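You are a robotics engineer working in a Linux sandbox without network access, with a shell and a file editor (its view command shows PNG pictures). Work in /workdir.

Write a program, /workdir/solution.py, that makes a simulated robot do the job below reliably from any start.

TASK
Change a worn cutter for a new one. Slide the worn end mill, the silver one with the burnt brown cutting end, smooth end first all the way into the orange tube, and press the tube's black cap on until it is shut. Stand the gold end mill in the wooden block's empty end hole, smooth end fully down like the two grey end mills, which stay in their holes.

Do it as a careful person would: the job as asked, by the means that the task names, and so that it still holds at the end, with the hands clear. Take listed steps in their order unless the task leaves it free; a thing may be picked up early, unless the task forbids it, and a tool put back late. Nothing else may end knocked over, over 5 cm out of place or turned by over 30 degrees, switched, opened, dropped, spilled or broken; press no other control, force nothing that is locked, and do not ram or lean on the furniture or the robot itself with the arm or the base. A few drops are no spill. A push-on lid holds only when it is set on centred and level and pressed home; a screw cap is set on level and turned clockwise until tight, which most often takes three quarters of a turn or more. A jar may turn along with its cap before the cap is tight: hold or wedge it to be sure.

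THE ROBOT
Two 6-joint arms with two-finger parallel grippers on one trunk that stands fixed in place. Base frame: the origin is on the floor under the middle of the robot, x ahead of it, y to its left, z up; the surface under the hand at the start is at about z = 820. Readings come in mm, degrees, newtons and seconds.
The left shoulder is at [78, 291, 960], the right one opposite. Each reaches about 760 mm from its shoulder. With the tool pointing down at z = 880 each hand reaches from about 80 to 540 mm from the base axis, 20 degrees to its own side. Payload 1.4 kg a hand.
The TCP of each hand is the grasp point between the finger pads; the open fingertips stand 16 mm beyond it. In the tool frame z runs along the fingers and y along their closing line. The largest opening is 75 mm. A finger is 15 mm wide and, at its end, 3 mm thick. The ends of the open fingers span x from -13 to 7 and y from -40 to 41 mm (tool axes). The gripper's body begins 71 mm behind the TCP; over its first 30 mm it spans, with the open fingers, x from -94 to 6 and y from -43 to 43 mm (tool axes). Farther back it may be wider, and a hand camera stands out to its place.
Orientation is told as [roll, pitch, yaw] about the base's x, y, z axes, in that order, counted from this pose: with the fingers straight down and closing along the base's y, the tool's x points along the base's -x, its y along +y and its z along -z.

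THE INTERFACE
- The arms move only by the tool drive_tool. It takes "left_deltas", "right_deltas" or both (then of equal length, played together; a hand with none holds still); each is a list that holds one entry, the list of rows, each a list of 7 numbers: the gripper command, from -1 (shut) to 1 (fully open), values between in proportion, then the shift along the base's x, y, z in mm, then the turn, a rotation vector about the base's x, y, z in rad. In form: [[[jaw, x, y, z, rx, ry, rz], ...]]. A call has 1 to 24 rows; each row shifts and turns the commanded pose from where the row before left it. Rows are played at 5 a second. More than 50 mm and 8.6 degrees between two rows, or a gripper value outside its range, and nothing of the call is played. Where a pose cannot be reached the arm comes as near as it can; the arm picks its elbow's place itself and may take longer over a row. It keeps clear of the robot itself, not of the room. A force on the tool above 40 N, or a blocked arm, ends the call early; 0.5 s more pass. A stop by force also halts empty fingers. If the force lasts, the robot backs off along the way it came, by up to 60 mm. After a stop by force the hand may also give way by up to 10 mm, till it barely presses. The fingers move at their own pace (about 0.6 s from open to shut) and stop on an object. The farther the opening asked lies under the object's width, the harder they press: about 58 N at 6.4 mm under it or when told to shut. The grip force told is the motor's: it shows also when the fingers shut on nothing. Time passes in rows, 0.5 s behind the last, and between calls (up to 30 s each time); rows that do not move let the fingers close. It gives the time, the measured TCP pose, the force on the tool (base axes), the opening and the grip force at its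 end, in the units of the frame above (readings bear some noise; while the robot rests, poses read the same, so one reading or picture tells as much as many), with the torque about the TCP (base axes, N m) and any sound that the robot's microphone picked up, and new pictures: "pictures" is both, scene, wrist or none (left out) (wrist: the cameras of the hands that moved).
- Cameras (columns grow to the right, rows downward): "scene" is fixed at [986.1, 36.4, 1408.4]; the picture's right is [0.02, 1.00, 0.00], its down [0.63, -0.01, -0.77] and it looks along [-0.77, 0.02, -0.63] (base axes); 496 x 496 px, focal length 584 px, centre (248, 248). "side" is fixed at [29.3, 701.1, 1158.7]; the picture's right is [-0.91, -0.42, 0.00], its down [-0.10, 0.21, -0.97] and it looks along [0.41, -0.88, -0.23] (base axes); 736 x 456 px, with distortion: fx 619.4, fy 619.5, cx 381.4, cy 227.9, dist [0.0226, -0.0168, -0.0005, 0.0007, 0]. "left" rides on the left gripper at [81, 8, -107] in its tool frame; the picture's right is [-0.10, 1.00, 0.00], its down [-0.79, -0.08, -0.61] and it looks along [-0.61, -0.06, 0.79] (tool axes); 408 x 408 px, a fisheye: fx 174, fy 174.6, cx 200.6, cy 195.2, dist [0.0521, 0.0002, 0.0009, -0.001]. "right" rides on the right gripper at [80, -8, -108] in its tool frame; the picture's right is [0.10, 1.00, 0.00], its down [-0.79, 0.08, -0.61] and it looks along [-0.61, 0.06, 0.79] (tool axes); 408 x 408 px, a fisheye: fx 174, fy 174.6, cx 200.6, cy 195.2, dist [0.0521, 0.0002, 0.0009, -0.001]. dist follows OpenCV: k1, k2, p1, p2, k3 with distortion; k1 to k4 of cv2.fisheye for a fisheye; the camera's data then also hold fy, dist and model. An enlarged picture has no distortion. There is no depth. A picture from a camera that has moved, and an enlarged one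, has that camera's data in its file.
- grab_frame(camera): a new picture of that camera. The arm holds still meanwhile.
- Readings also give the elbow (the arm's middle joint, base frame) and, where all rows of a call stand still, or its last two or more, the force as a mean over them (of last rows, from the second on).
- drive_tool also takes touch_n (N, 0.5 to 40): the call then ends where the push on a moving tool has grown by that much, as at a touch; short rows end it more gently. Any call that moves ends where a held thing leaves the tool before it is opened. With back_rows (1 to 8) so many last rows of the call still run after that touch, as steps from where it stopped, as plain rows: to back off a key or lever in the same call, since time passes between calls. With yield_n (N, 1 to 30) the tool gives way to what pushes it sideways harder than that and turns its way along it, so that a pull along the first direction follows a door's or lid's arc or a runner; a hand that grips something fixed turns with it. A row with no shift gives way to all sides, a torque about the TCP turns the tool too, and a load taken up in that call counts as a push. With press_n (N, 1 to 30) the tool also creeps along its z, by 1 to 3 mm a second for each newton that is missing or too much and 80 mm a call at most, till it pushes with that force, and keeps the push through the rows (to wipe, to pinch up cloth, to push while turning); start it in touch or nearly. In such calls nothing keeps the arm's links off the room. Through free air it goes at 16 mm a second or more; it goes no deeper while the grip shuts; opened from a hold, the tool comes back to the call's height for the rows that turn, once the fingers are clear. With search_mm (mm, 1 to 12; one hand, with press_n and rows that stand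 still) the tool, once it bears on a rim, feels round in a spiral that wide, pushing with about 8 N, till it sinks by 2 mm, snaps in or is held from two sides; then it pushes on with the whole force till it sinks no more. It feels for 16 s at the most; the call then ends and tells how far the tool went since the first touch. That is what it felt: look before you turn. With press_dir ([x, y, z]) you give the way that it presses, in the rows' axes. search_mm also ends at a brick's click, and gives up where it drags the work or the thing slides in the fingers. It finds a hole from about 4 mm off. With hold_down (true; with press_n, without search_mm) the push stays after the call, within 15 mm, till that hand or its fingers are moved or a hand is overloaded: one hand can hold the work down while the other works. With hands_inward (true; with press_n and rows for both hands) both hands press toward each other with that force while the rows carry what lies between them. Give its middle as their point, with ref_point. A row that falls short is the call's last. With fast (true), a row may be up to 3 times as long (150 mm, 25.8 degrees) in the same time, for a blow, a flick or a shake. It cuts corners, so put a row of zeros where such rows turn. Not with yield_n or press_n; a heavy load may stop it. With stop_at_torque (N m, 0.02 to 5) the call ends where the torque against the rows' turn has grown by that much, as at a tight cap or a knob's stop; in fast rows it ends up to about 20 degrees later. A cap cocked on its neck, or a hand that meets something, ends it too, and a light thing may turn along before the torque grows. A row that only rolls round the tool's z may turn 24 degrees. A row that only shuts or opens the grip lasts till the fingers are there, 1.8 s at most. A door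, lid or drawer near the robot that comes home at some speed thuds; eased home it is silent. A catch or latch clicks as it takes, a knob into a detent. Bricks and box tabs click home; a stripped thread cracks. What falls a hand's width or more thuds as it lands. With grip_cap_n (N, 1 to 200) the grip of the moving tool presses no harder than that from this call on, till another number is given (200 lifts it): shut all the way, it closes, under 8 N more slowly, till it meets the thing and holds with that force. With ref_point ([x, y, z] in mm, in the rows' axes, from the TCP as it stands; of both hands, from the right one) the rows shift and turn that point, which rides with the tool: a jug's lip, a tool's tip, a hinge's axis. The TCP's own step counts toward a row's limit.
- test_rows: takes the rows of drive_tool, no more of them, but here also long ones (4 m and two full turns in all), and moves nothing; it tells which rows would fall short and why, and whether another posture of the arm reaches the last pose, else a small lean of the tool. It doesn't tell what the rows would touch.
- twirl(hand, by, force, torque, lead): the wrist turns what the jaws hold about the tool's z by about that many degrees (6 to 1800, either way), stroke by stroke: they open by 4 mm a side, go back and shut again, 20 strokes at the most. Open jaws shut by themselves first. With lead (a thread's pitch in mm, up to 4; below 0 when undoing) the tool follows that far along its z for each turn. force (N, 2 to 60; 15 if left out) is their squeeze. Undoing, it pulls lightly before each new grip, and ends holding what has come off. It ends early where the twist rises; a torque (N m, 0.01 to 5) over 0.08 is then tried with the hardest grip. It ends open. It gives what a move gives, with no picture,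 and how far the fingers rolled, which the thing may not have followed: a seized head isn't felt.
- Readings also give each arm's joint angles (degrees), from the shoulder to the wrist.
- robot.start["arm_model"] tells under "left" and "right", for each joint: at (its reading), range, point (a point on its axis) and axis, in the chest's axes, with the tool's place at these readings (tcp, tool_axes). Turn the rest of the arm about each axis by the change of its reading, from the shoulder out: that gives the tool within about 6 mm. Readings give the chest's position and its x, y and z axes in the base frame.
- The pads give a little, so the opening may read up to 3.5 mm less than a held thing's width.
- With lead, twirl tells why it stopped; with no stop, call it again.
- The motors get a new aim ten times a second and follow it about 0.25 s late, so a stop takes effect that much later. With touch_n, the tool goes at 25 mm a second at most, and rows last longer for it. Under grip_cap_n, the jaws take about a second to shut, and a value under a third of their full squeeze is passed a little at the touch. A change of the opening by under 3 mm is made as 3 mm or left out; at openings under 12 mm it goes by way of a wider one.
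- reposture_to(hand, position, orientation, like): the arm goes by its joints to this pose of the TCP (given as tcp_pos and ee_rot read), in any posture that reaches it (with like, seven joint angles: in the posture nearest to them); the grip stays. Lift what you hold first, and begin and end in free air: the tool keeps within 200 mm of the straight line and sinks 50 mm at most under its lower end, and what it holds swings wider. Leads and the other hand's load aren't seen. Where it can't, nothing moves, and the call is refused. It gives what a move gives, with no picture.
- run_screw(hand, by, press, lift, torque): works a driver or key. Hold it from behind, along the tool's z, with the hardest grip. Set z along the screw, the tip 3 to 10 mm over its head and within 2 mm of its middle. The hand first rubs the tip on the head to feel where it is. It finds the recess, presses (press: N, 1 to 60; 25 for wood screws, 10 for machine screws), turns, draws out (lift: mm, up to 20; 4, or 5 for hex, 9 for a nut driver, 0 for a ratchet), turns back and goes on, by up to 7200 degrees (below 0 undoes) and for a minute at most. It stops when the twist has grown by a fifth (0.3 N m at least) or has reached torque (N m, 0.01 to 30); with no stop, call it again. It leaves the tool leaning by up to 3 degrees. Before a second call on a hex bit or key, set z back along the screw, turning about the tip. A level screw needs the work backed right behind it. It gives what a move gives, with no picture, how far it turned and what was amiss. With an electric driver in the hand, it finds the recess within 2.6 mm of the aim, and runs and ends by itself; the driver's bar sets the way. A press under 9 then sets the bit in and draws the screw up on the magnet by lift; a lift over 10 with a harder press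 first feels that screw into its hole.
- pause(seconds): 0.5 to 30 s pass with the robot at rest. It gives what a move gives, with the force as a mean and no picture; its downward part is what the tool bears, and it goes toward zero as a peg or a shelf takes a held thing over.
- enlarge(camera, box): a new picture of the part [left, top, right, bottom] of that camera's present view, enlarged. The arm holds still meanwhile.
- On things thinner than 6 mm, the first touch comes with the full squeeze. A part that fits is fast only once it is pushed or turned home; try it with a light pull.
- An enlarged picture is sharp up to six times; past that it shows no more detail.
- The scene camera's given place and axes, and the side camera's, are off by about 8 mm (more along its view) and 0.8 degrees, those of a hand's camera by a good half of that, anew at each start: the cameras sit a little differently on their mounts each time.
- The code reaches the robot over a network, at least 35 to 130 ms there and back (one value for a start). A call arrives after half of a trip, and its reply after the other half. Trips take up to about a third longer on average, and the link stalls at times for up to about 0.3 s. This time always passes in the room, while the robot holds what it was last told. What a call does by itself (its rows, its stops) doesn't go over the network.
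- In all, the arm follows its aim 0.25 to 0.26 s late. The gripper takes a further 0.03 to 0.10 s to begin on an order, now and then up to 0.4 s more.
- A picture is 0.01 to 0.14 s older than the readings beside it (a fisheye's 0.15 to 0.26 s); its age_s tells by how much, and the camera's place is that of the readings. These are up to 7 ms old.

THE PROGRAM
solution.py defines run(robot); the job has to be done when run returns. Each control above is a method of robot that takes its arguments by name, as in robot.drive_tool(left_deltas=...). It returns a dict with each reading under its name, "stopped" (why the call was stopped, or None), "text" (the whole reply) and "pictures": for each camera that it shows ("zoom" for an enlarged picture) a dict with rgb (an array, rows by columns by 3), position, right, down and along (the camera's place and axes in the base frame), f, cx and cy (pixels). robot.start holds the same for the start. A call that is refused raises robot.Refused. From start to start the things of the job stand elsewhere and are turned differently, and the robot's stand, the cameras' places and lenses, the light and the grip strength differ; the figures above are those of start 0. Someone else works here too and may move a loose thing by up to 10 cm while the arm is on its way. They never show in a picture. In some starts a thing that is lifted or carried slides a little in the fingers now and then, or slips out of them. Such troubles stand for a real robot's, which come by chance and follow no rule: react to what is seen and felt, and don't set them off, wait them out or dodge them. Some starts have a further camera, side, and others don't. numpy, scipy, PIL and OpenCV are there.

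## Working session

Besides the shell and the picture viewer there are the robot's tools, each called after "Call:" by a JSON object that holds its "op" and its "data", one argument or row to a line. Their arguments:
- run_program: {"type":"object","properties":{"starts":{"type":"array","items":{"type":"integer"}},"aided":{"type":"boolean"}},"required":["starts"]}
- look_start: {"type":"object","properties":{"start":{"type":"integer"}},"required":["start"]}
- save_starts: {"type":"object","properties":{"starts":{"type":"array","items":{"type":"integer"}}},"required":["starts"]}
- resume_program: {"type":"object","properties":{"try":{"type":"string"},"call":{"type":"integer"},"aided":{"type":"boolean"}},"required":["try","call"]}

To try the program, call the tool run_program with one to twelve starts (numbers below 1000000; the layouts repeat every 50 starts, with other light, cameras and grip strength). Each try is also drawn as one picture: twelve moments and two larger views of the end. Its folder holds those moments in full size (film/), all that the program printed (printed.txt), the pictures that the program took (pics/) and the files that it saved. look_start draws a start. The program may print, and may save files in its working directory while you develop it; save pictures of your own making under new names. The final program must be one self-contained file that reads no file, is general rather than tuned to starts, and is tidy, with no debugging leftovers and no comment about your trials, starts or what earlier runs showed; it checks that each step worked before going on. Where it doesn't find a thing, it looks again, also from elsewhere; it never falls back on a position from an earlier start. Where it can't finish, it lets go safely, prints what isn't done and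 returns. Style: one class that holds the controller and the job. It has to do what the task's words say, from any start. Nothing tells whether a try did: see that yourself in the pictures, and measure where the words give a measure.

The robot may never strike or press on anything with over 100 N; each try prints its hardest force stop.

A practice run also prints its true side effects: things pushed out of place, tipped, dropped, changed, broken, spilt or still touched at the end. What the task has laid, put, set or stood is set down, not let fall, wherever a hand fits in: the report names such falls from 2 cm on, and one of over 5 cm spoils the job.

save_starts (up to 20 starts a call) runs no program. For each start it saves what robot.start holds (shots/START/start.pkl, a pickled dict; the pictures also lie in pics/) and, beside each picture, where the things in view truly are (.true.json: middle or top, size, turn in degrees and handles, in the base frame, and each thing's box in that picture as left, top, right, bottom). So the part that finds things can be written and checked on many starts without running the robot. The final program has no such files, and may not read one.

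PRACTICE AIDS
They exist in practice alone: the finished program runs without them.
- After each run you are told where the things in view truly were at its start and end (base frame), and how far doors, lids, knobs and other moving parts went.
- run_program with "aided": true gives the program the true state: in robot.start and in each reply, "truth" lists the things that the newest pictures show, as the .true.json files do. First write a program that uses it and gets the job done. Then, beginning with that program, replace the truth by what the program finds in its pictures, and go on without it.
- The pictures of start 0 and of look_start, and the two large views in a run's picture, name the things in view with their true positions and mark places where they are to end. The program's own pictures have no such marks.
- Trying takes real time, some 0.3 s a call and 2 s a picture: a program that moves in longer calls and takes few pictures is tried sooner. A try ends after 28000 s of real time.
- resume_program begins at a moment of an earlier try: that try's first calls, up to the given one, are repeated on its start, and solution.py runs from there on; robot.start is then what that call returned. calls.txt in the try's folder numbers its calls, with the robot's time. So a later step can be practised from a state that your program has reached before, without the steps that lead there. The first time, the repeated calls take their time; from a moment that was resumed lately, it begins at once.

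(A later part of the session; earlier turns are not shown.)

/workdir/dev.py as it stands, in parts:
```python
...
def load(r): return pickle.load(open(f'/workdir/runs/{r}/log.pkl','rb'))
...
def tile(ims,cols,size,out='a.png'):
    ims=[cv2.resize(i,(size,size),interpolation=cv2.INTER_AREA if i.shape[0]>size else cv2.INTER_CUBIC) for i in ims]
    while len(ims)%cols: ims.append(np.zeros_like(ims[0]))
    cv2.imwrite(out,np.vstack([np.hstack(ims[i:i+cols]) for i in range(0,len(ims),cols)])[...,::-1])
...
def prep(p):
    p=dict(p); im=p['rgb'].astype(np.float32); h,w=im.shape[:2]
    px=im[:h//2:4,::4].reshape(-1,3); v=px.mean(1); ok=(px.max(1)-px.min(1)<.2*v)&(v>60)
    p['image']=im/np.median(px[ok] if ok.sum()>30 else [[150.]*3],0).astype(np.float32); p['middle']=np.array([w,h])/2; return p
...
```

```bash
cd /workdir && cat src/vis.py && cat dev.py
```

```text
# The things' sizes in mm. A thing's own frame has its origin in its foot (a mill's smooth end) and z along it.
MILL_RADIUS, MILL_LENGTH, SHANK = 6.0, 83.0, 43.0
TUBE_RADIUS, TUBE_BORE, TUBE_HEIGHT, TUBE_FLOOR = 11.9, 9.0, 92.0, 4.0
CAP_RADIUS, CAP_HEIGHT, CAP_SEAT = 16.0, 18.0, 15.0
BLOCK, HOLES, HOLE_RADIUS, HOLE_DEPTH = np.array([160.0, 44.0, 36.0]), (-57.0, -19.0, 19.0, 57.0), 6.9, 28.0

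# How the colour inside an edge differs from the colour outside it.
WARM, DARK, LIGHT, ANY = (0.75, 0.2, -0.95), (-0.58, -0.58, -0.58), (0.75, 0.6, 0.2), (0.0, 0.0, 0.0)


def straight(a, b, outward, count, contrast, slack=0.1):
    """Edge points as rows of: place, tangent, outward direction, contrast, and the model's slack in mm."""
    a, b = np.asarray(a, float), np.asarray(b, float)
    places = a + np.outer((np.arange(count) + 0.5) / count, b - a)
    return np.hstack([places, np.tile([*unit(b - a), *outward, *contrast, slack], (count, 1))])


def arc(centre, radius, middle, half, outward, count, contrast, slack=0.1):
    """Edge points on a level circle; outward has a radial and an axial part."""
    angle = middle + half * ((2 * np.arange(count) + 1) / count - 1)
    radial = np.stack([np.cos(angle), np.sin(angle), 0 * angle], 1)
    return np.hstack([centre + radius * radial, np.cross(UP, radial), outward[0] * radial + outward[1] * UP,
                      np.tile([*contrast, slack], (count, 1))])


def flanks(eye, radius, low, high, count, contrast, slack=0.1):
    """The two straight outlines of a cylinder."""
    middle, half = np.arctan2(eye[1], eye[0]), np.arccos(min(radius / np.hypot(*eye[:2]), 1))
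    radials = [np.array([np.cos(a), np.sin(a), 0]) for a in (middle - half, middle + half)]
    return np.vstack([straight(radius * r + low * UP, radius * r + high * UP, r, count, contrast, slack)
                      for r in radials])


def rim(eye, radius, height, facing, count, contrast, bevel=0.0, slack=0.1):
    """The outline of a cylinder's end that faces up (1) or down (-1)."""
    middle = np.arctan2(eye[1], eye[0]) + np.pi * (facing * (eye[2] - height) > 0)
    return arc((height - facing * bevel) * UP, radius - bevel, middle, 1.35, (1, facing), count, contrast, slack)


def outline(thing, eye):
    """The edges of a thing as seen from a point in its own frame."""
    near = np.arctan2(eye[1], eye[0])
    if thing.kind == 'tube':
        parts = [flanks(eye, TUBE_RADIUS, 1, TUBE_HEIGHT - 2, 24, WARM), rim(eye, TUBE_RADIUS, 0, -1, 12, WARM),
                 rim(eye, TUBE_RADIUS, TUBE_HEIGHT, 1, 12, WARM, 0.3)]
        if eye[2] > TUBE_HEIGHT + 25:
            parts.append(arc(TUBE_HEIGHT * UP, TUBE_BORE, near, np.pi, (-1, 0), 16, LIGHT, 0.25))
    elif thing.kind == 'cap':
        parts = [flanks(eye, CAP_RADIUS, 2, CAP_HEIGHT - 2, 6, DARK), rim(eye, CAP_RADIUS, 0, -1, 20, DARK, 0.2),
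                 rim(eye, CAP_RADIUS, CAP_HEIGHT, 1, 20, DARK, 0.3)]
    elif thing.kind in ('gold', 'worn'):
        smooth, fluted = (WARM, WARM) if thing.kind == 'gold' else (ANY, DARK)
        parts = [flanks(eye, MILL_RADIUS, 1, SHANK, 20, smooth, 0.05), rim(eye, MILL_RADIUS, 0, -1, 10, smooth, 0.1)]
        if thing.holder is None:
            parts += [flanks(eye, MILL_RADIUS - 0.6, SHANK + 6, MILL_LENGTH - 2, 10, fluted, 0.7),
                      rim(eye, MILL_RADIUS - 0.6, MILL_LENGTH - 0.5, 1, 6, fluted, slack=0.7)]
    elif thing.kind == 'block':
        parts, half, middle = [], BLOCK / 2, BLOCK / 2 * UP
        for along, sign_a, sign_b in itertools.product(range(3), (-1, 1), (-1, 1)):
            a, b = sign_a * np.eye(3)[(along + 1) % 3], sign_b * np.eye(3)[(along + 2) % 3]
            centre, reach = middle + (a + b) * half, np.eye(3)[along] * (half - 2)
            if (eye - centre) @ a * ((eye - centre) @ b) < 0:
                parts.append(straight(centre - reach, centre + reach, a + b, 8 if along else 20, WARM))
        if eye[2] > BLOCK[2] + 12:
            parts += [arc(np.array([x, 0, BLOCK[2]]), HOLE_RADIUS, np.arctan2(eye[1], eye[0] - x), 1.4, (-1, 0), 8, LIGHT)
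                      for x in thing.holes]
    else:
        parts = []
        for s in (-1, 1):
            y = s * thing.width / 2
            parts += [straight((7, y + s * 2.9, 15), (7, y + s * 7.4, -10), (0, s, 0), 14, DARK),
                      straight((7, y + s * 8.4, -13), (7, y + s * 16.5, -34), (0, s, 0), 8, DARK, 0.3),
                      straight((7, y + s * 1.0, 16), (7, y + s * 2.2, 16), (0, 0, 1), 3, DARK),
                      straight((4, y, 15.8), (-4, y, 15.8), (0, -s, 1), 6, DARK),
                      straight((-6.5, y, 15), (-25, y, -7), (0, -s, 0), 12, DARK)]
    return np.vstack(parts)


def find_edges(image, uv, normals, contrast, reach):
    """Offset in pixels of the best edge along each normal within reach, and how clear it is (0 to 1).

    A good edge has the expected contrast and a calm picture just outside it."""
    steps = np.arange(-2 * int(reach.max()) - 4, 2 * int(reach.max()) + 15) / 2
    along = normals[:, ::-1] * [-1, 1]
    profile = sum(sample(image, (uv + k * along)[:, None] + steps[:, None] * normals[:, None])
                  for k in (-1, 0, 1)) / 3
    change = profile[:, :-3] - profile[:, 3:]
    steps = steps[:-3] + 0.75
    size = np.linalg.norm(change, axis=2)
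    signed = np.einsum('nsc,nc->ns', change, contrast)
    strength = np.where(contrast.any(1)[:, None], np.minimum(size, np.maximum(signed, 0) * 2.5), size)
    beyond = cv2.dilate(strength, np.ones((1, 5)), anchor=(0, 0))[:, 6:]
    steps, size, strength = steps[:-6], size[:, :-6], strength[:, :-6]
    clear = strength / (strength + 0.06) * (1 - 0.8 * beyond / (beyond + np.maximum(0.06, 0.25 * strength)))
    peak = (size >= np.roll(size, 1, 1)) & (size >= np.roll(size, -1, 1)) & (np.abs(steps) <= reach[:, None])
    score = np.where(peak, clear * np.exp(-0.4 * (steps / reach[:, None]) ** 2), 0)
    best, rows = np.clip(score.argmax(1), 1, len(steps) - 2), np.arange(len(uv))
    before, at, after = (size[rows, best + k] for k in (-1, 0, 1))
    offset = steps[best] + np.clip(0.25 * (before - after) / np.minimum(before - 2 * at + after, -1e-6), -0.25, 0.25)
    return offset, np.where(peak[rows, best], clear[rows, best], 0)


def finger_gap(X, width):
    """Roughly how far points in the tool's axes lie outside the fingers."""
    x, y, z = X[..., 0], np.abs(X[..., 1]) - width / 2, X[..., 2]
    thickness = np.maximum(2.8 + 0.18 * (16 - z), 7.6 - 0.39 * (z + 11))
    return np.max([z - 16, x - 7, 0.76 * (-x - 5.5 - 0.86 * (16 - z)), -y, 0.95 * (y - thickness), -75 - z], 0)


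def hidden(eye, X, width):
    """Which points, in the tool's axes, the hand hides from its camera."""
    ray = X - eye
    length = np.linalg.norm(ray, axis=-1, keepdims=True)
    way = eye + (ray / length)[..., None, :] * np.minimum(np.arange(70, 170, 5), length)[..., None]
    return (finger_gap(way, width).min(-1) < 1.5) | (ray[..., 2] < -0.36 * ray[..., 0])


def fit(shot, things, error, covariance, reaches, draw=None):
    """Fits the things' outlines and the arm's joint errors to the pictures of a shot.

    Each thing has a place p, axes R (in the world, or in the tool of its holder) and the spread of both.
    They are updated in place and get a quality: the share of their visible edge that was found.
    Gives the new joint errors, their covariance, and how far they had to leave the old ones."""
    n = len(error)
    eye, axes = shot.mount
    prior = np.zeros((n + 6 * len(things),) * 2)
    prior[:n, :n] = np.linalg.inv(covariance)
    prior[n:, n:] = np.diag(1 / (np.concatenate([t.spread for t in things]) + 1e-5) ** 2)
    state = np.zeros(len(prior))
    for reach in reaches:
        tcp, R, pivots, joint_axes = chain(shot.hand, shot.q + shot.mix @ (error + state[:n]))
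        information, pull = prior.copy(), -prior @ state
        for k, thing in enumerate(things):
            shift, frame = (np.zeros(3), np.eye(3)) if thing.holder else (-R.T @ tcp, R.T)
            edges = outline(thing, thing.R.T @ (frame.T @ (eye - shift) - thing.p))
            arms = edges[:, :3] @ thing.R.T
            X = (thing.p + arms) @ frame.T + shift
            visible = ~hidden(eye, X, shot.width) | (thing.kind == 'fingers')
            for other in things:
                if other.holder and other is not thing:
                    visible &= ~behind(eye, X, other)
            X, to_camera = (X - eye) @ axes, axes.T @ frame
            thing.seen, thing.quality = visible.mean(), 0.0
            found = np.zeros(len(X))
            for picture in shot.pictures:
                uv = project(picture, X)
                use = visible & (X[:, 2] > 20) & (np.abs(uv - picture['middle']) < picture['middle'] - 5).all(1)
                visible &= ~use
                if not use.any():
                    continue
                uv, e = uv[use], edges[use]
                slope = np.stack([project(picture, X[use] + d) - uv for d in 0.01 * to_camera.T], 2) * 100
                normals = unit(np.einsum('nij,nj->ni', slope, e[:, 3:6] @ thing.R.T))[:, ::-1] * [1, -1]
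                normals *= np.sign(np.einsum('ni,nij,nj->n', normals, slope, e[:, 6:9] @ thing.R.T))[:, None]
                slope = np.einsum('ni,nij->nj', normals, slope)
                scale = np.linalg.norm(slope, axis=1) + 1e-6
                noise = np.hypot(0.3, e[:, 12] * scale)
                span = np.clip(np.maximum(reach * scale, 3 * noise), 1.5, 40)
                offset, clear = find_edges(picture['image'], uv, normals, e[:, 9:12], span)
                trust = np.clip(clear / 0.25 - 0.4, 0, 1)
                found[use] = trust * (np.abs(offset) < 0.4 + 2 * noise) + 1e-6
                soft = np.maximum(1.5 * noise, 0.4 * reach * scale)
                weight = trust / (1 + (offset / soft) ** 2) ** 2 / noise ** 2 / 4
                J = np.zeros((len(uv), len(state)))
                J[:, n + 6 * k:n + 6 * k + 6] = np.hstack([slope, np.radians(np.cross(arms[use], slope))])
                if not thing.holder:
                    moves = np.cross(joint_axes, (thing.p + arms[use])[:, None] - pivots)
                    J[:, :n] = -np.radians(np.einsum('nj,nkj->nk', slope, moves)) @ shot.mix
                information += J.T @ (weight[:, None] * J)
                pull += J.T @ (weight * offset)
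                if draw: draw(picture, thing, uv, normals, offset, found[use], e, scale)
            thing.seen = (found > 0).mean()
            thing.quality = found.sum() / max((found > 0).sum(), 12)
        step = np.linalg.solve(information, pull)
        state += step
        for thing, move in zip(things, step[n:].reshape(-1, 6)):
            thing.p, thing.R = thing.p + move[:3], spin(np.radians(move[3:])) @ thing.R
    return error + state[:n], np.linalg.inv(information)[:n, :n], np.sqrt(state[:n] @ prior[:n, :n] @ state[:n])


def behind(eye, X, thing):
    """Which points a held thing hides; all in the tool's axes."""
    radius, length = (CAP_RADIUS, CAP_HEIGHT) if thing.kind == 'cap' else (MILL_RADIUS, MILL_LENGTH)
    start, end = (eye - thing.p) @ thing.R, (X - thing.p) @ thing.R
    way = start + (end - start)[:, None] * np.linspace(0.2, 1, 60)[:, None]
    return ((np.hypot(way[..., 0], way[..., 1]) < radius + 0.8) & (np.abs(way[..., 2] - length / 2) < length / 2 + 0.8)).any(1)
import pickle,glob,json,re
exec(open('/workdir/src/geo.py').read())
np.set_printoptions(precision=2,suppress=True,linewidth=200)
def load(r): return pickle.load(open(f'/workdir/runs/{r}/log.pkl','rb'))
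def mount_of(e):
    p,R=e['pose'][e['cam']]; c=e['pic']; return R.T@(np.array(c['position'])-p),R.T@np.array([c['right'],c['down'],c['along']]).T
def tile(ims,cols,size,out='a.png'):
    ims=[cv2.resize(i,(size,size),interpolation=cv2.INTER_AREA if i.shape[0]>size else cv2.INTER_CUBIC) for i in ims]
    while len(ims)%cols: ims.append(np.zeros_like(ims[0]))
    cv2.imwrite(out,np.vstack([np.hstack(ims[i:i+cols]) for i in range(0,len(ims),cols)])[...,::-1])
exec(open('/workdir/src/vis.py').read())
def prep(p):
    p=dict(p); im=p['rgb'].astype(np.float32); h,w=im.shape[:2]
    px=im[:h//2:4,::4].reshape(-1,3); v=px.mean(1); ok=(px.max(1)-px.min(1)<.2*v)&(v>60)
    p['image']=im/np.median(px[ok] if ok.sum()>30 else [[150.]*3],0).astype(np.float32); p['middle']=np.array([w,h])/2; return p
def shot_of(e,*more):
    h=e['cam']; return SimpleNamespace(hand=h,q=inverse(h,*e['pose'][h]),mount=mount_of(e),width=e['width'][h],pictures=[prep(x['pic']) for x in (e,*more)],mix=np.eye(6))
def lying(yaw): return turn(2,yaw)@turn(1,90)
def world(r):
    "true things of a run"
    out={}
    for e in load(r):
        for t in e['truth'] or []:
            if 'centre' not in t: continue
            c=np.array(t['centre']); mk=lambda k,p,R:out.setdefault(k,SimpleNamespace(kind=k,p=p,R=R,holder=None,spread=np.zeros(6),holes=(-57,19),c=c))
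            if t['name']=='end mill tube': mk('tube',c*[1,1,0]+TABLE*UP,np.eye(3))
            if t['name']=='tube cap': mk('cap',c*[1,1,0]+TABLE*UP,np.eye(3))
            if t['name']=='end mill block': mk('block',c*[1,1,0]+TABLE*UP,turn(2,90))
            if 'mm end mill' in t['name'] and t['tilt']>80: mk('worn' if 'worn' in t['name'] else 'gold',c+[41.5,0,0],lying(180))
    return out
class Drawer:
    def __init__(s,k=2): s.k=k; s.ims={}; s.rec={}
    def __call__(s,pic,thing,uv,n,off,found,e,scale): s.rec[id(pic),id(thing)]=(pic,thing,uv,n,off,found,e,scale)
    def images(s):
        ims={}
        for pic,thing,uv,n,off,found,e,scale in s.rec.values():
            im=ims.setdefault(id(pic),cv2.resize(pic['rgb'],None,fx=s.k,fy=s.k,interpolation=cv2.INTER_CUBIC))
            for a,f in zip(uv,found): cv2.circle(im,tuple(((a+.5)*s.k*4-2).astype(int)),5,(0,255,0) if f>.5 else (255,0,0),-1,cv2.LINE_AA,2)
        return list(ims.values())
```

```bash
cd /workdir && cat t_arm.py && cat t_fing.py && cat base_exp.py && cat solution.py | tail -80
```

```text
exec(open('dev.py').read())
from scipy.optimize import least_squares
import copy
M=pickle.load(open('mounts.pkl','rb')); out=[]; ims=[]
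for r in('019_start13','019_start0','018_start28','019_start4','019_start25'):
    W=world(r); last={h:np.zeros(6) for h in SIDE}
    for e in load(r):
        if 'dist' not in e['pic']: continue
        s=shot_of(e); s.mount=M[r,s.hand]; X=[];U=[]
        for t in e['truth']:
            if 'box' in t and 'centre' in t and t['name'] in('tube cap','end mill tube','12 mm end mill','worn 12 mm end mill','collet','collet nut'):
                b=t['box']; X.append(t['centre']); U.append([(b[0]+b[2])/2,(b[1]+b[3])/2])
        if len(X)<3: continue
        def f(d):
            p,R=forward(s.hand,s.q+d); return np.r_[(project(e['pic'],((np.array(X)-p)@R-s.mount[0])@s.mount[1])-U).ravel(),(d-last[s.hand])*.8]
        d=least_squares(f,last[s.hand],loss='cauchy',f_scale=2).x
        T=[copy.copy(t) for t in W.values()]; D=Drawer()
        d2,C,_=fit(s,T,d,np.eye(6)*4,(10,8,6,4,3,2,1,1),D); q=[t.quality*(t.seen>.3) for t in T]
        if sum(x>.6 for x in q)>=3: last[s.hand]=d2; out.append((r,s.hand,e['tag'],s.q,d2,C))
        if r=='019_start0': print(s.hand,e['tag'],s.q.round(0),d2,np.sqrt(np.diag(C)),np.array(q).round(1)); ims+=D.images()
pickle.dump(out,open('armerr.pkl','wb')); print(len(out)); tile(ims[:6],3,650)
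exec(open('dev.py').read())
ims=[];M={}
for r in('019_start13','019_start0','018_start28','019_start4','019_start25'):
    for e in load(r):
        if e['tag'] in('fingers 75','fingers 45'):
            s=shot_of(e); t=SimpleNamespace(kind='fingers',p=np.zeros(3),R=np.eye(3),holder=s.hand,width=s.width,spread=np.array([4,4,4,.5,.5,.5])); D=Drawer()
            fit(s,[t],np.zeros(6),np.eye(6),(12,10,8,6,4,3,2,1,1,.5,.5),D); print(r,s.hand,s.width,t.p,np.degrees(Rotation.from_matrix(t.R).as_rotvec()),round(t.quality,2))
            if s.width>70: ims+=D.images(); M[r,s.hand]=(t.R.T@(s.mount[0]-t.p),t.R.T@s.mount[1])
tile(ims[:8],4,450); pickle.dump(M,open('mounts.pkl','wb'))
import numpy as np, cv2, pickle
from scipy.spatial.transform import Rotation as Rot
np.set_printoptions(precision=1,suppress=True,linewidth=200)
R0=np.diag([-1.,1,-1]); UP=np.array([0,0,1.])
def rz(a): c,s=np.cos(np.radians(a)),np.sin(np.radians(a)); return np.array([[c,-s,0],[s,c,0],[0,0,1]])
def ry(a): c,s=np.cos(np.radians(a)),np.sin(np.radians(a)); return np.array([[c,0,s],[0,1,0],[-s,0,c]])
def rx(a): c,s=np.cos(np.radians(a)),np.sin(np.radians(a)); return np.array([[1,0,0],[0,c,-s],[0,s,c]])
def pose(head,tilt): return rz(head)@ry(-tilt)@R0
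def hd(a): return rz(a)[:,0]
SIDE={'left':1,'right':-1}
def ik(side,p,R):
    W=np.array(p)-R@[44,0,166.3]-[60,300*side,960]
    psi=np.degrees(np.arctan2(W[1],W[0])); M=rz(-psi)@R@R0
    b=np.degrees(np.arcsin(-M[1,2])); P=np.degrees(np.arctan2(M[0,2],M[2,2])); c=np.degrees(np.arctan2(M[1,0],M[1,1]))
    r=np.hypot(W[0],W[1])-20+74*np.sin(np.radians(P)); h=W[2]+74*np.cos(np.radians(P))
    L1,L2=264,np.hypot(245,60); d=np.hypot(r,h)
    e=np.arccos((d*d-L1*L1-L2*L2)/(2*L1*L2)); j2=np.degrees(np.arctan2(r,h)-np.arctan2(L2*np.sin(e),L1+L2*np.cos(e))); j3=np.degrees(e)+13.76
    return np.array([-side*psi,j2,j3,180+P-j2-j3,90+side*b,side*c])
def fk(side,q):
    B=rz(-side*q[0]); P=q[1]+q[2]+q[3]-180
    R=B@ry(P)@rx(side*(q[4]-90))@rz(side*q[5])@R0
    W=np.array([60,300*side,960])+B@(np.array([20,0,0])+ry(q[1])@[0,0,264]+ry(q[1]+q[2]-90)@[245,0,60]+ry(P)@[0,0,-74])
    return W+R@[44,0,166.3],R
class Ctl:
    def __init__(s,robot):
        s.robot=robot; s.r=robot.start; s.cmd={h:s.meas(h) for h in SIDE}; s.jaw={h:s.r[h+'_grip_width']/37.5-1 for h in SIDE}
        s.truth=robot.start.get('truth'); s.log=[]
    def meas(s,h): return np.array(s.r[h+'_tcp_pos'],float),Rot.from_euler('xyz',s.r[h+'_ee_rot'],degrees=True).as_matrix()@R0
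    def drive(s,h,poses,**kw):
        for i in range(0,len(poses),24):
            rows=[]; p0,R_=s.cmd[h]
            for p,R in poses[i:i+24]:
                rows.append([float(np.clip(s.jaw[h],-1,1)),*map(float,p-p0),*map(float,Rot.from_matrix(R@R_.T).as_rotvec())]); p0,R_=p,R
            s.r=s.robot.drive_tool(**{h+'_deltas':[rows]},**kw); s.cmd[h]=(p0,R_); s.truth=s.r.get('truth',s.truth)
            if s.r['stopped']:
                print('  STOP',s.r['stopped'],'| cmd',p0,'meas',s.meas(h)[0]); s.cmd[h]=s.meas(h); return s.r['stopped']
    def line(s,h,p,R=None,step=25,**kw):
        p0,Ra=s.cmd[h]; R=Ra if R is None else R; w=Rot.from_matrix(R@Ra.T).as_rotvec()
        n=int(max(np.linalg.norm(p-p0)/step,np.degrees(np.linalg.norm(w))/7))+1
        return s.drive(h,[(p0+(p-p0)*t,Rot.from_rotvec(w*t).as_matrix()@Ra) for t in np.arange(1,n+1)/n],**kw)
    def shift(s,h,d,**kw): return s.line(h,s.cmd[h][0]+d,**kw)
    def swing(s,h,p,R):
        a=ik(SIDE[h],*s.cmd[h]); b=ik(SIDE[h],p,R); assert np.isfinite(b).all()
        for n in range(2,200):
            P=[fk(SIDE[h],a+(b-a)*t) for t in np.arange(0,n+1)/n]
            if max(np.linalg.norm(x[0]-y[0]) for x,y in zip(P,P[1:]))<35 and max(Rot.from_matrix(x[1]@y[1].T).magnitude() for x,y in zip(P,P[1:]))<.13: break
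        return s.drive(h,P[1:])
    def settle(s,h,p,R,tol=1.,n=4):
        for i in range(n):
            m,M=s.meas(h); e=p-m; w=Rot.from_matrix(R@M.T).as_rotvec()
            print('   settle',e,np.degrees(w))
            if np.linalg.norm(e)<tol and np.linalg.norm(w)<.012: break
            c,C=s.cmd[h]; s.line(h,c+e*.8,Rot.from_rotvec(w*.8).as_matrix()@C)
    def grip(s,h,w,**kw):
        s.jaw[h]=w/37.5-1; s.drive(h,[s.cmd[h]]*2,**kw)
    def say(s,h,t=''):
        p,R=s.meas(h); print(t,h,'p',p,'cmd-p',s.cmd[h][0]-p,'rot',s.r[h+'_ee_rot'],'F',s.r[h+'_wrist_force'],'w',s.r[h+'_grip_width'],s.r[h+'_finger_force'],'t',s.r['time_s'])
    def thing(s,name,near=None):
        c=[t for t in s.truth if t['name']==name]
        if near is not None: c.sort(key=lambda t:np.linalg.norm(np.array(t.get('centre',t.get('top')))-near))
        return c[0]
    def snap(s,cam,box=None,tag=''):
        r=s.robot.grab_frame(camera=cam) if box is None else s.robot.enlarge(camera=cam,box=[int(b) for b in box])
        s.truth=r.get('truth',s.truth); p=r['pictures'][cam if box is None else 'zoom']
        s.log.append(dict(tag=tag,cam=cam,pic=p,truth=s.truth,pose={h:s.meas(h) for h in SIDE},width={h:s.r[h+'_grip_width'] for h in SIDE})); pickle.dump(s.log,open('log.pkl','wb'))
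        return p
    def fixed_zoom(s,cam,X,h=50,tag=''):
        if not hasattr(s,'fx'): s.fx={}
        if cam not in s.fx: s.fx[cam]=s.robot.start['pictures'].get(cam) or s.snap(cam)
        p=s.fx[cam]; d=X-p['position']; u=p['cx']+p['f']*d@p['right']/(d@p['along']); v=p['cy']+p['f']*d@p['down']/(d@p['along'])
        try: return s.snap(cam,[u-h,v-h,u+h,v+h],tag)
        except s.robot.Refused as e: print(e)
    def dither(s,h,amp=.8):
        sd=SIDE[h]; q0=ik(sd,*s.cmd[h]); s.drive(h,[fk(sd,q0+x*amp) for x in (1,-1,.8,-.7,.6,-.5,.4,-.3,.2,-.1,0)])
    def wzoom(s,h,tag,X=(25,0,25),half=60):
        d=np.array(X)-[79.8,7.8*SIDE[h],-107.2]; al=np.array([-.609,-.06*SIDE[h],.791]); ri=np.array([-.097*SIDE[h],.995,0]); dn=np.cross(al,ri)
        x,y,z=d@ri,d@dn,d@al; th=np.arctan2(np.hypot(x,y),z); r=174*th*(1+.0521*th*th)/max(np.hypot(x,y),1e-9)
        u,v=200.6+x*r,195.2+y*r
        return s.snap(h,[u-half,v-half,u+half,v+half],tag)
    def cen(s,name,near):
        s.snap('scene',None,'truth'); a=s.truth
        try: return np.array(s.thing(name,near)['centre']),s.thing(name,near)
        except IndexError:
            s.snap('side',None,'truth'); return np.array(s.thing(name,near)['centre']),s.thing(name,near)
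    def touch(s,h,d,n=6,**kw): return s.shift(h,np.array([0,0,-float(d)]),step=4,touch_n=n,**kw)
    def regrasp(s,h,name,G,spot,tilt=15):
        R=pose(0,tilt); s.jaw[h]=0
        s.swing(h,G+[0,0,140],R); s.line(h,G+[0,0,75]); s.wzoom(h,name+' Ahigh',(10,0,60),70); s.line(h,G+[0,0,45]); s.settle(h,G+[0,0,45],R,2,2); s.wzoom(h,name+' Alow',(10,0,40),70)
        s.touch(h,60); s.grip(h,0); z=s.meas(h)[0][2]
        s.shift(h,np.array([0,0,45.])); s.wzoom(h,name+' Aheld',(10,0,20),70)
        P=np.array([*spot,z+35]); R=pose(-100,tilt); s.swing(h,P,R); s.touch(h,60,5); s.grip(h,34); s.shift(h,np.array([0,0,80.]))
        G,t=s.cen(name,P); yaw=t['yaw']+90
        if np.cos(np.radians(yaw+100))<0: yaw+=180
        d=hd(yaw); R=pose(yaw+180,-20); P=G-d*33+[0,0,11]
        s.swing(h,P+[0,0,70],R); s.wzoom(h,name+' Bhigh',(10,0,80),70)
        s.line(h,P+[0,0,25]); s.settle(h,P+[0,0,25],R,1.5,3); s.wzoom(h,name+' Blow',(25,0,45),70)
        s.touch(h,50); s.wzoom(h,name+' Btouch',(30,0,25),70); s.grip(h,0); s.say(h,'B gripped')
        s.shift(h,np.array([0,0,60.])); s.wzoom(h,name+' Bheld',(35,0,28),60); s.shift(h,np.array([0,0,110.]))
    def over(s,h,name,T,R,tag,off,heights=(30,10)):
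        "T: target top point; off: centre height above the low end"
        P=T+[0,0,2*off+50]-R[:,2]*[1,1,0]*(25 if off>20 else 0)
        s.swing(h,P,R); s.dither(h)
        for hh in heights:
            for i in range(3):
                C,t=s.cen(name,s.meas(h)[0]-[0,0,off]); e=T+[0,0,hh+off]-C; print(tag,hh,'err',e,t['tilt'])
                if np.abs(e).max()<1.1: break
                s.shift(h,e); s.dither(h,.6)
            s.wzoom(h,f'{tag} {hh}',R.T@(np.array([0,0,-1.])*(70 if off>20 else 25))+[0,0,14],65)
            for cam in ('scene','side'): s.fixed_zoom(cam,T+[0,0,15],42,f'{tag} {hh}')
def jac(sd,q):
    p,R=fk(sd,q); J=np.zeros((6,6))
    for i in range(6):
        d=np.zeros(6); d[i]=1e-3; p2,R2=fk(sd,q+d); J[:3,i]=(p2-p)/np.radians(1e-3)/1000; J[3:,i]=Rot.from_matrix(R2@R.T).as_rotvec()/np.radians(1e-3)
    return J
def extra(r):
    return [l for l in r['text'].split('\n') if not l.startswith(('left_','right_','time_s','chest','left joints','right joints'))]
        return c[0]
    def snap(s,cam,box=None,tag=''):
        r=s.robot.grab_frame(camera=cam) if box is None else s.robot.enlarge(camera=cam,box=[int(b) for b in box])
        s.truth=r.get('truth',s.truth); p=r['pictures'][cam if box is None else 'zoom']
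        s.log.append(dict(tag=tag,cam=cam,pic=p,truth=s.truth,pose={h:s.meas(h) for h in SIDE},width={h:s.r[h+'_grip_width'] for h in SIDE})); pickle.dump(s.log,open('log.pkl','wb'))
        return p
    def fixed_zoom(s,cam,X,h=50,tag=''):
        if not hasattr(s,'fx'): s.fx={}
        if cam not in s.fx: s.fx[cam]=s.robot.start['pictures'].get(cam) or s.snap(cam)
        p=s.fx[cam]; d=X-p['position']; u=p['cx']+p['f']*d@p['right']/(d@p['along']); v=p['cy']+p['f']*d@p['down']/(d@p['along'])
        try: return s.snap(cam,[u-h,v-h,u+h,v+h],tag)
        except s.robot.Refused as e: print(e)
    def dither(s,h,amp=.8):
        sd=SIDE[h]; q0=ik(sd,*s.cmd[h]); s.drive(h,[fk(sd,q0+x*amp) for x in (1,-1,.8,-.7,.6,-.5,.4,-.3,.2,-.1,0)])
    def wzoom(s,h,tag,X=(25,0,25),half=60):
        d=np.array(X)-[79.8,7.8*SIDE[h],-107.2]; al=np.array([-.609,-.06*SIDE[h],.791]); ri=np.array([-.097*SIDE[h],.995,0]); dn=np.cross(al,ri)
        x,y,z=d@ri,d@dn,d@al; th=np.arctan2(np.hypot(x,y),z); r=174*th*(1+.0521*th*th)/max(np.hypot(x,y),1e-9)
        u,v=200.6+x*r,195.2+y*r
        return s.snap(h,[u-half,v-half,u+half,v+half],tag)
    def cen(s,name,near):
        s.snap('scene',None,'truth'); a=s.truth
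        try: return np.array(s.thing(name,near)['centre']),s.thing(name,near)
        except IndexError:
            s.snap('side',None,'truth'); return np.array(s.thing(name,near)['centre']),s.thing(name,near)
    def touch(s,h,d,n=6,**kw): return s.shift(h,np.array([0,0,-float(d)]),step=4,touch_n=n,**kw)
    def regrasp(s,h,name,G,spot,tilt=15):
        R=pose(0,tilt); s.jaw[h]=0
        s.swing(h,G+[0,0,140],R); s.line(h,G+[0,0,75]); s.wzoom(h,name+' Ahigh',(10,0,60),70); s.line(h,G+[0,0,45]); s.settle(h,G+[0,0,45],R,2,2); s.wzoom(h,name+' Alow',(10,0,40),70)
        s.touch(h,60); s.grip(h,0); z=s.meas(h)[0][2]
        s.shift(h,np.array([0,0,45.])); s.wzoom(h,name+' Aheld',(10,0,20),70)
        P=np.array([*spot,z+35]); R=pose(-100,tilt); s.swing(h,P,R); s.touch(h,60,5); s.grip(h,34); s.shift(h,np.array([0,0,80.]))
        G,t=s.cen(name,P); yaw=t['yaw']+90
        if np.cos(np.radians(yaw+100))<0: yaw+=180
        d=hd(yaw); R=pose(yaw+180,-20); P=G-d*33+[0,0,11]
        s.swing(h,P+[0,0,70],R); s.wzoom(h,name+' Bhigh',(10,0,80),70)
        s.line(h,P+[0,0,25]); s.settle(h,P+[0,0,25],R,1.5,3); s.wzoom(h,name+' Blow',(25,0,45),70)
        s.touch(h,50); s.wzoom(h,name+' Btouch',(30,0,25),70); s.grip(h,0); s.say(h,'B gripped')
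        s.shift(h,np.array([0,0,60.])); s.wzoom(h,name+' Bheld',(35,0,28),60); s.shift(h,np.array([0,0,110.]))
    def over(s,h,name,T,R,tag,off,heights=(30,10)):
        "T: target top point; off: centre height above the low end"
        P=T+[0,0,2*off+50]-R[:,2]*[1,1,0]*(25 if off>20 else 0)
        s.swing(h,P,R); s.dither(h)
        for hh in heights:
            for i in range(3):
                C,t=s.cen(name,s.meas(h)[0]-[0,0,off]); e=T+[0,0,hh+off]-C; print(tag,hh,'err',e,t['tilt'])
                if np.abs(e).max()<1.1: break
                s.shift(h,e); s.dither(h,.6)
            s.wzoom(h,f'{tag} {hh}',R.T@(np.array([0,0,-1.])*(70 if off>20 else 25))+[0,0,14],65)
            for cam in ('scene','side'): s.fixed_zoom(cam,T+[0,0,15],42,f'{tag} {hh}')
def jac(sd,q):
    p,R=fk(sd,q); J=np.zeros((6,6))
    for i in range(6):
        d=np.zeros(6); d[i]=1e-3; p2,R2=fk(sd,q+d); J[:3,i]=(p2-p)/np.radians(1e-3)/1000; J[3:,i]=Rot.from_matrix(R2@R.T).as_rotvec()/np.radians(1e-3)
    return J
def extra(r):
    return [l for l in r['text'].split('\n') if not l.startswith(('left_','right_','time_s','chest','left joints','right joints'))]
LO=np.array([-148,-88,2,-88,2,-118]); HI=np.array([173,118,175,88,178,118])
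def run(robot):
    c=Ctl(robot); rng=np.random.default_rng(int(robot.start['left_tcp_pos'][0]*10))
    truth=list(c.truth)
    park={'left':(np.array([220,230,1050.]),pose(-23,15)),'right':(np.array([220,-330,1050.]),pose(-10,15))}
    for h in SIDE:
        p,R=c.cmd[h]; b=np.array([60,300*SIDE[h],p[2]]); d=(p-b)/np.linalg.norm(p-b)
        c.line(h,b+d*170+[0,0,25]); c.swing(h,*park[h])
    for h in SIDE:
        sd=SIDE[h]; B=np.array([60,300*sd,0]); a=-35*sd
        c.swing(h,B+hd(a)*330+[0,0,1040],pose(a,40)); c.snap(h,None,'survey'); c.wzoom(h,'survey wide',(50,0,60),110)
        c.line(h,c.cmd[h][0],pose(a,12))
        for w in (75,45,20):
            c.grip(h,w); c.drive(h,[c.cmd[h]]*2); c.wzoom(h,f'fingers {w}',(0,0,0),70)
        c.grip(h,60); n=0
        while n<12:
            P=np.array([rng.uniform(340,700),rng.uniform(-130,150),rng.uniform(1010,1040)]); a=np.degrees(np.arctan2(*(P-B)[1::-1]))
            R=[pose(a+rng.uniform(-30,30),rng.uniform(55,75)),pose(a+rng.uniform(-40,40),rng.uniform(0,40)),pose(a+rng.choice([-1,1])*rng.uniform(60,110),rng.uniform(-25,20))][n%3]
            if n%3: P[2]-=25
            with np.errstate(all='ignore'): q=ik(sd,P,R)
            if not (np.all(q>LO+8) and np.all(q<HI-8) and q[2]>25): continue
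            c.swing(h,P,R); c.drive(h,[c.cmd[h]]*2); c.snap(h,None,f'pose {n}'); n+=1
            if n%4==0: c.dither(h,1.); c.drive(h,[c.cmd[h]]*2); c.snap(h,None,f'dith {n}')
        c.swing(h,*park[h])
```

```bash
cd /workdir && python -c "
exec(open('dev.py').read())
L=load('019_start13')
for e in L[:8]:
    print(e['tag'],e['cam'],list(e['pic'].keys()),len(e['truth']))
print(json.dumps(L[0]['truth'])[:2500])
"; ls runs/019_start13 runs/019_start13/pics | head -30; cat shots/0/*left*.true.json 2>/dev/null | head -c 1500; ls shots/0 shots/0/pics
```

```text
survey left ['position', 'right', 'down', 'along', 'f', 'cx', 'cy', 'fy', 'dist', 'model', 'age_s', 'rgb'] 14
survey wide left ['position', 'right', 'down', 'along', 'f', 'cx', 'cy', 'age_s', 'rgb'] 14
fingers 75 left ['position', 'right', 'down', 'along', 'f', 'cx', 'cy', 'age_s', 'rgb'] 14
fingers 45 left ['position', 'right', 'down', 'along', 'f', 'cx', 'cy', 'age_s', 'rgb'] 14
fingers 20 left ['position', 'right', 'down', 'along', 'f', 'cx', 'cy', 'age_s', 'rgb'] 14
pose 0 left ['position', 'right', 'down', 'along', 'f', 'cx', 'cy', 'fy', 'dist', 'model', 'age_s', 'rgb'] 16
pose 1 left ['position', 'right', 'down', 'along', 'f', 'cx', 'cy', 'fy', 'dist', 'model', 'age_s', 'rgb'] 16
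pose 2 left ['position', 'right', 'down', 'along', 'f', 'cx', 'cy', 'fy', 'dist', 'model', 'age_s', 'rgb'] 16
[{"name": "worn 12 mm end mill", "centre": [394.0, 50.0, 826.0], "size": [12.0, 12.0, 83.0], "yaw": -90.0, "tilt": 90, "foot_top_z": [818.0, 833.0]}, {"name": "tube", "top": [419.0, 8.0, 824.0], "size": [14.0, 14.0], "yaw": 25.0}, {"name": "end mill tube", "centre": [419.0, 8.0, 866.0], "size": [24.0, 24.0, 92.0], "yaw": 25.0, "tilt": 0, "foot_top_z": [820.0, 912.0]}, {"name": "12 mm end mill", "centre": [509.0, 100.0, 826.0], "size": [12.0, 12.0, 83.0], "yaw": -90.0, "tilt": 90, "foot_top_z": [820.0, 832.0]}, {"name": "fourth block hole", "top": [670.0, 13.0, 828.0], "size": [14.0, 14.0], "yaw": -90.0}, {"name": "tube cap", "centre": [410.0, -40.0, 829.0], "size": [32.0, 32.0, 18.0], "yaw": -90.0, "tilt": 0, "foot_top_z": [820.0, 838.0]}, {"name": "12 mm end mill", "centre": [670.0, 127.0, 869.0], "size": [12.0, 12.0, 83.0], "yaw": -90.0, "tilt": 0, "foot_top_z": [828.0, 911.0]}, {"name": "12 mm end mill", "centre": [670.0, 51.0, 869.0], "size": [12.0, 12.0, 83.0], "yaw": -50.0, "tilt": 0, "foot_top_z": [828.0, 911.0]}, {"name": "end mill block", "centre": [670.0, 70.0, 838.0], "size": [160.0, 44.0, 36.0], "yaw": -90.0, "tilt": 0, "foot_top_z": [820.0, 856.0]}, {"name": "collet nut", "centre": [670.0, 270.0, 927.0], "size": [50.0, 50.0, 22.0], "yaw": -90.0, "tilt": 0, "foot_top_z": [916.0, 938.0]}, {"name": "tool holder", "centre": [412.0, 453.0, 1087.0], "size": [63.0, 63.0, 159.0], "yaw": -90.0, "tilt": 0, "foot_top_z": [1008.0, 1167.0]}, {"name": "collet chuck", "centre": [670.0, 270.0, 882.0], "size": [63.0, 63.0, 98.0], "yaw": -90.0, "tilt": 0, "foot_top_z": [833.0, 931.0]}, {"name": "tool holder", "centre": [499.0, 461.0, 1082.0], "size": [63.0, 63.0, 148.0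], "yaw": -90.0, "tilt": 0, "foot_top_z": [1008.0, 1156.0]}, {"name": "tool holder", "centre": [604.0, 467.0, 1090.0], "size": [63.0, 63.0, 164.0], "yaw": -90.0, "tilt": 0, "foot_top_z": [1008.0, 1172.0]}]
runs/019_start13:
calls.txt
film
film.png
log.pkl
pics
printed.txt
solution.py

runs/019_start13/pics:
000_left.json
000_left.png
000_right.json
000_right.png
000_scene.json
000_scene.png
000_side.json
000_side.png
007_left.json
007_left.png
008_zoom.json
008_zoom.png
013_zoom.json
013_zoom.png
016_zoom.json
016_zoom.png
019_zoom.json
019_zoom.png
024_left.json
024_left.png
shots/0:
pics
start.pkl

shots/0/pics:
000_left.json
000_left.png
000_left.true.json
000_right.json
000_right.png
000_right.true.json
000_scene.json
000_scene.png
000_scene.true.json
000_side.json
000_side.png
000_side.true.json
```

```bash
cd /workdir && python -c "
exec(open('dev.py').read())
ims=[]
for r in ('019_start13','019_start0','018_start28'):
    for e in load(r):
        if e['tag']=='survey': ims.append((np.clip(prep(e['pic'])['image']*160,0,255)).astype(np.uint8))
tile(ims,3,612)
"
```

```text
(no output)
```

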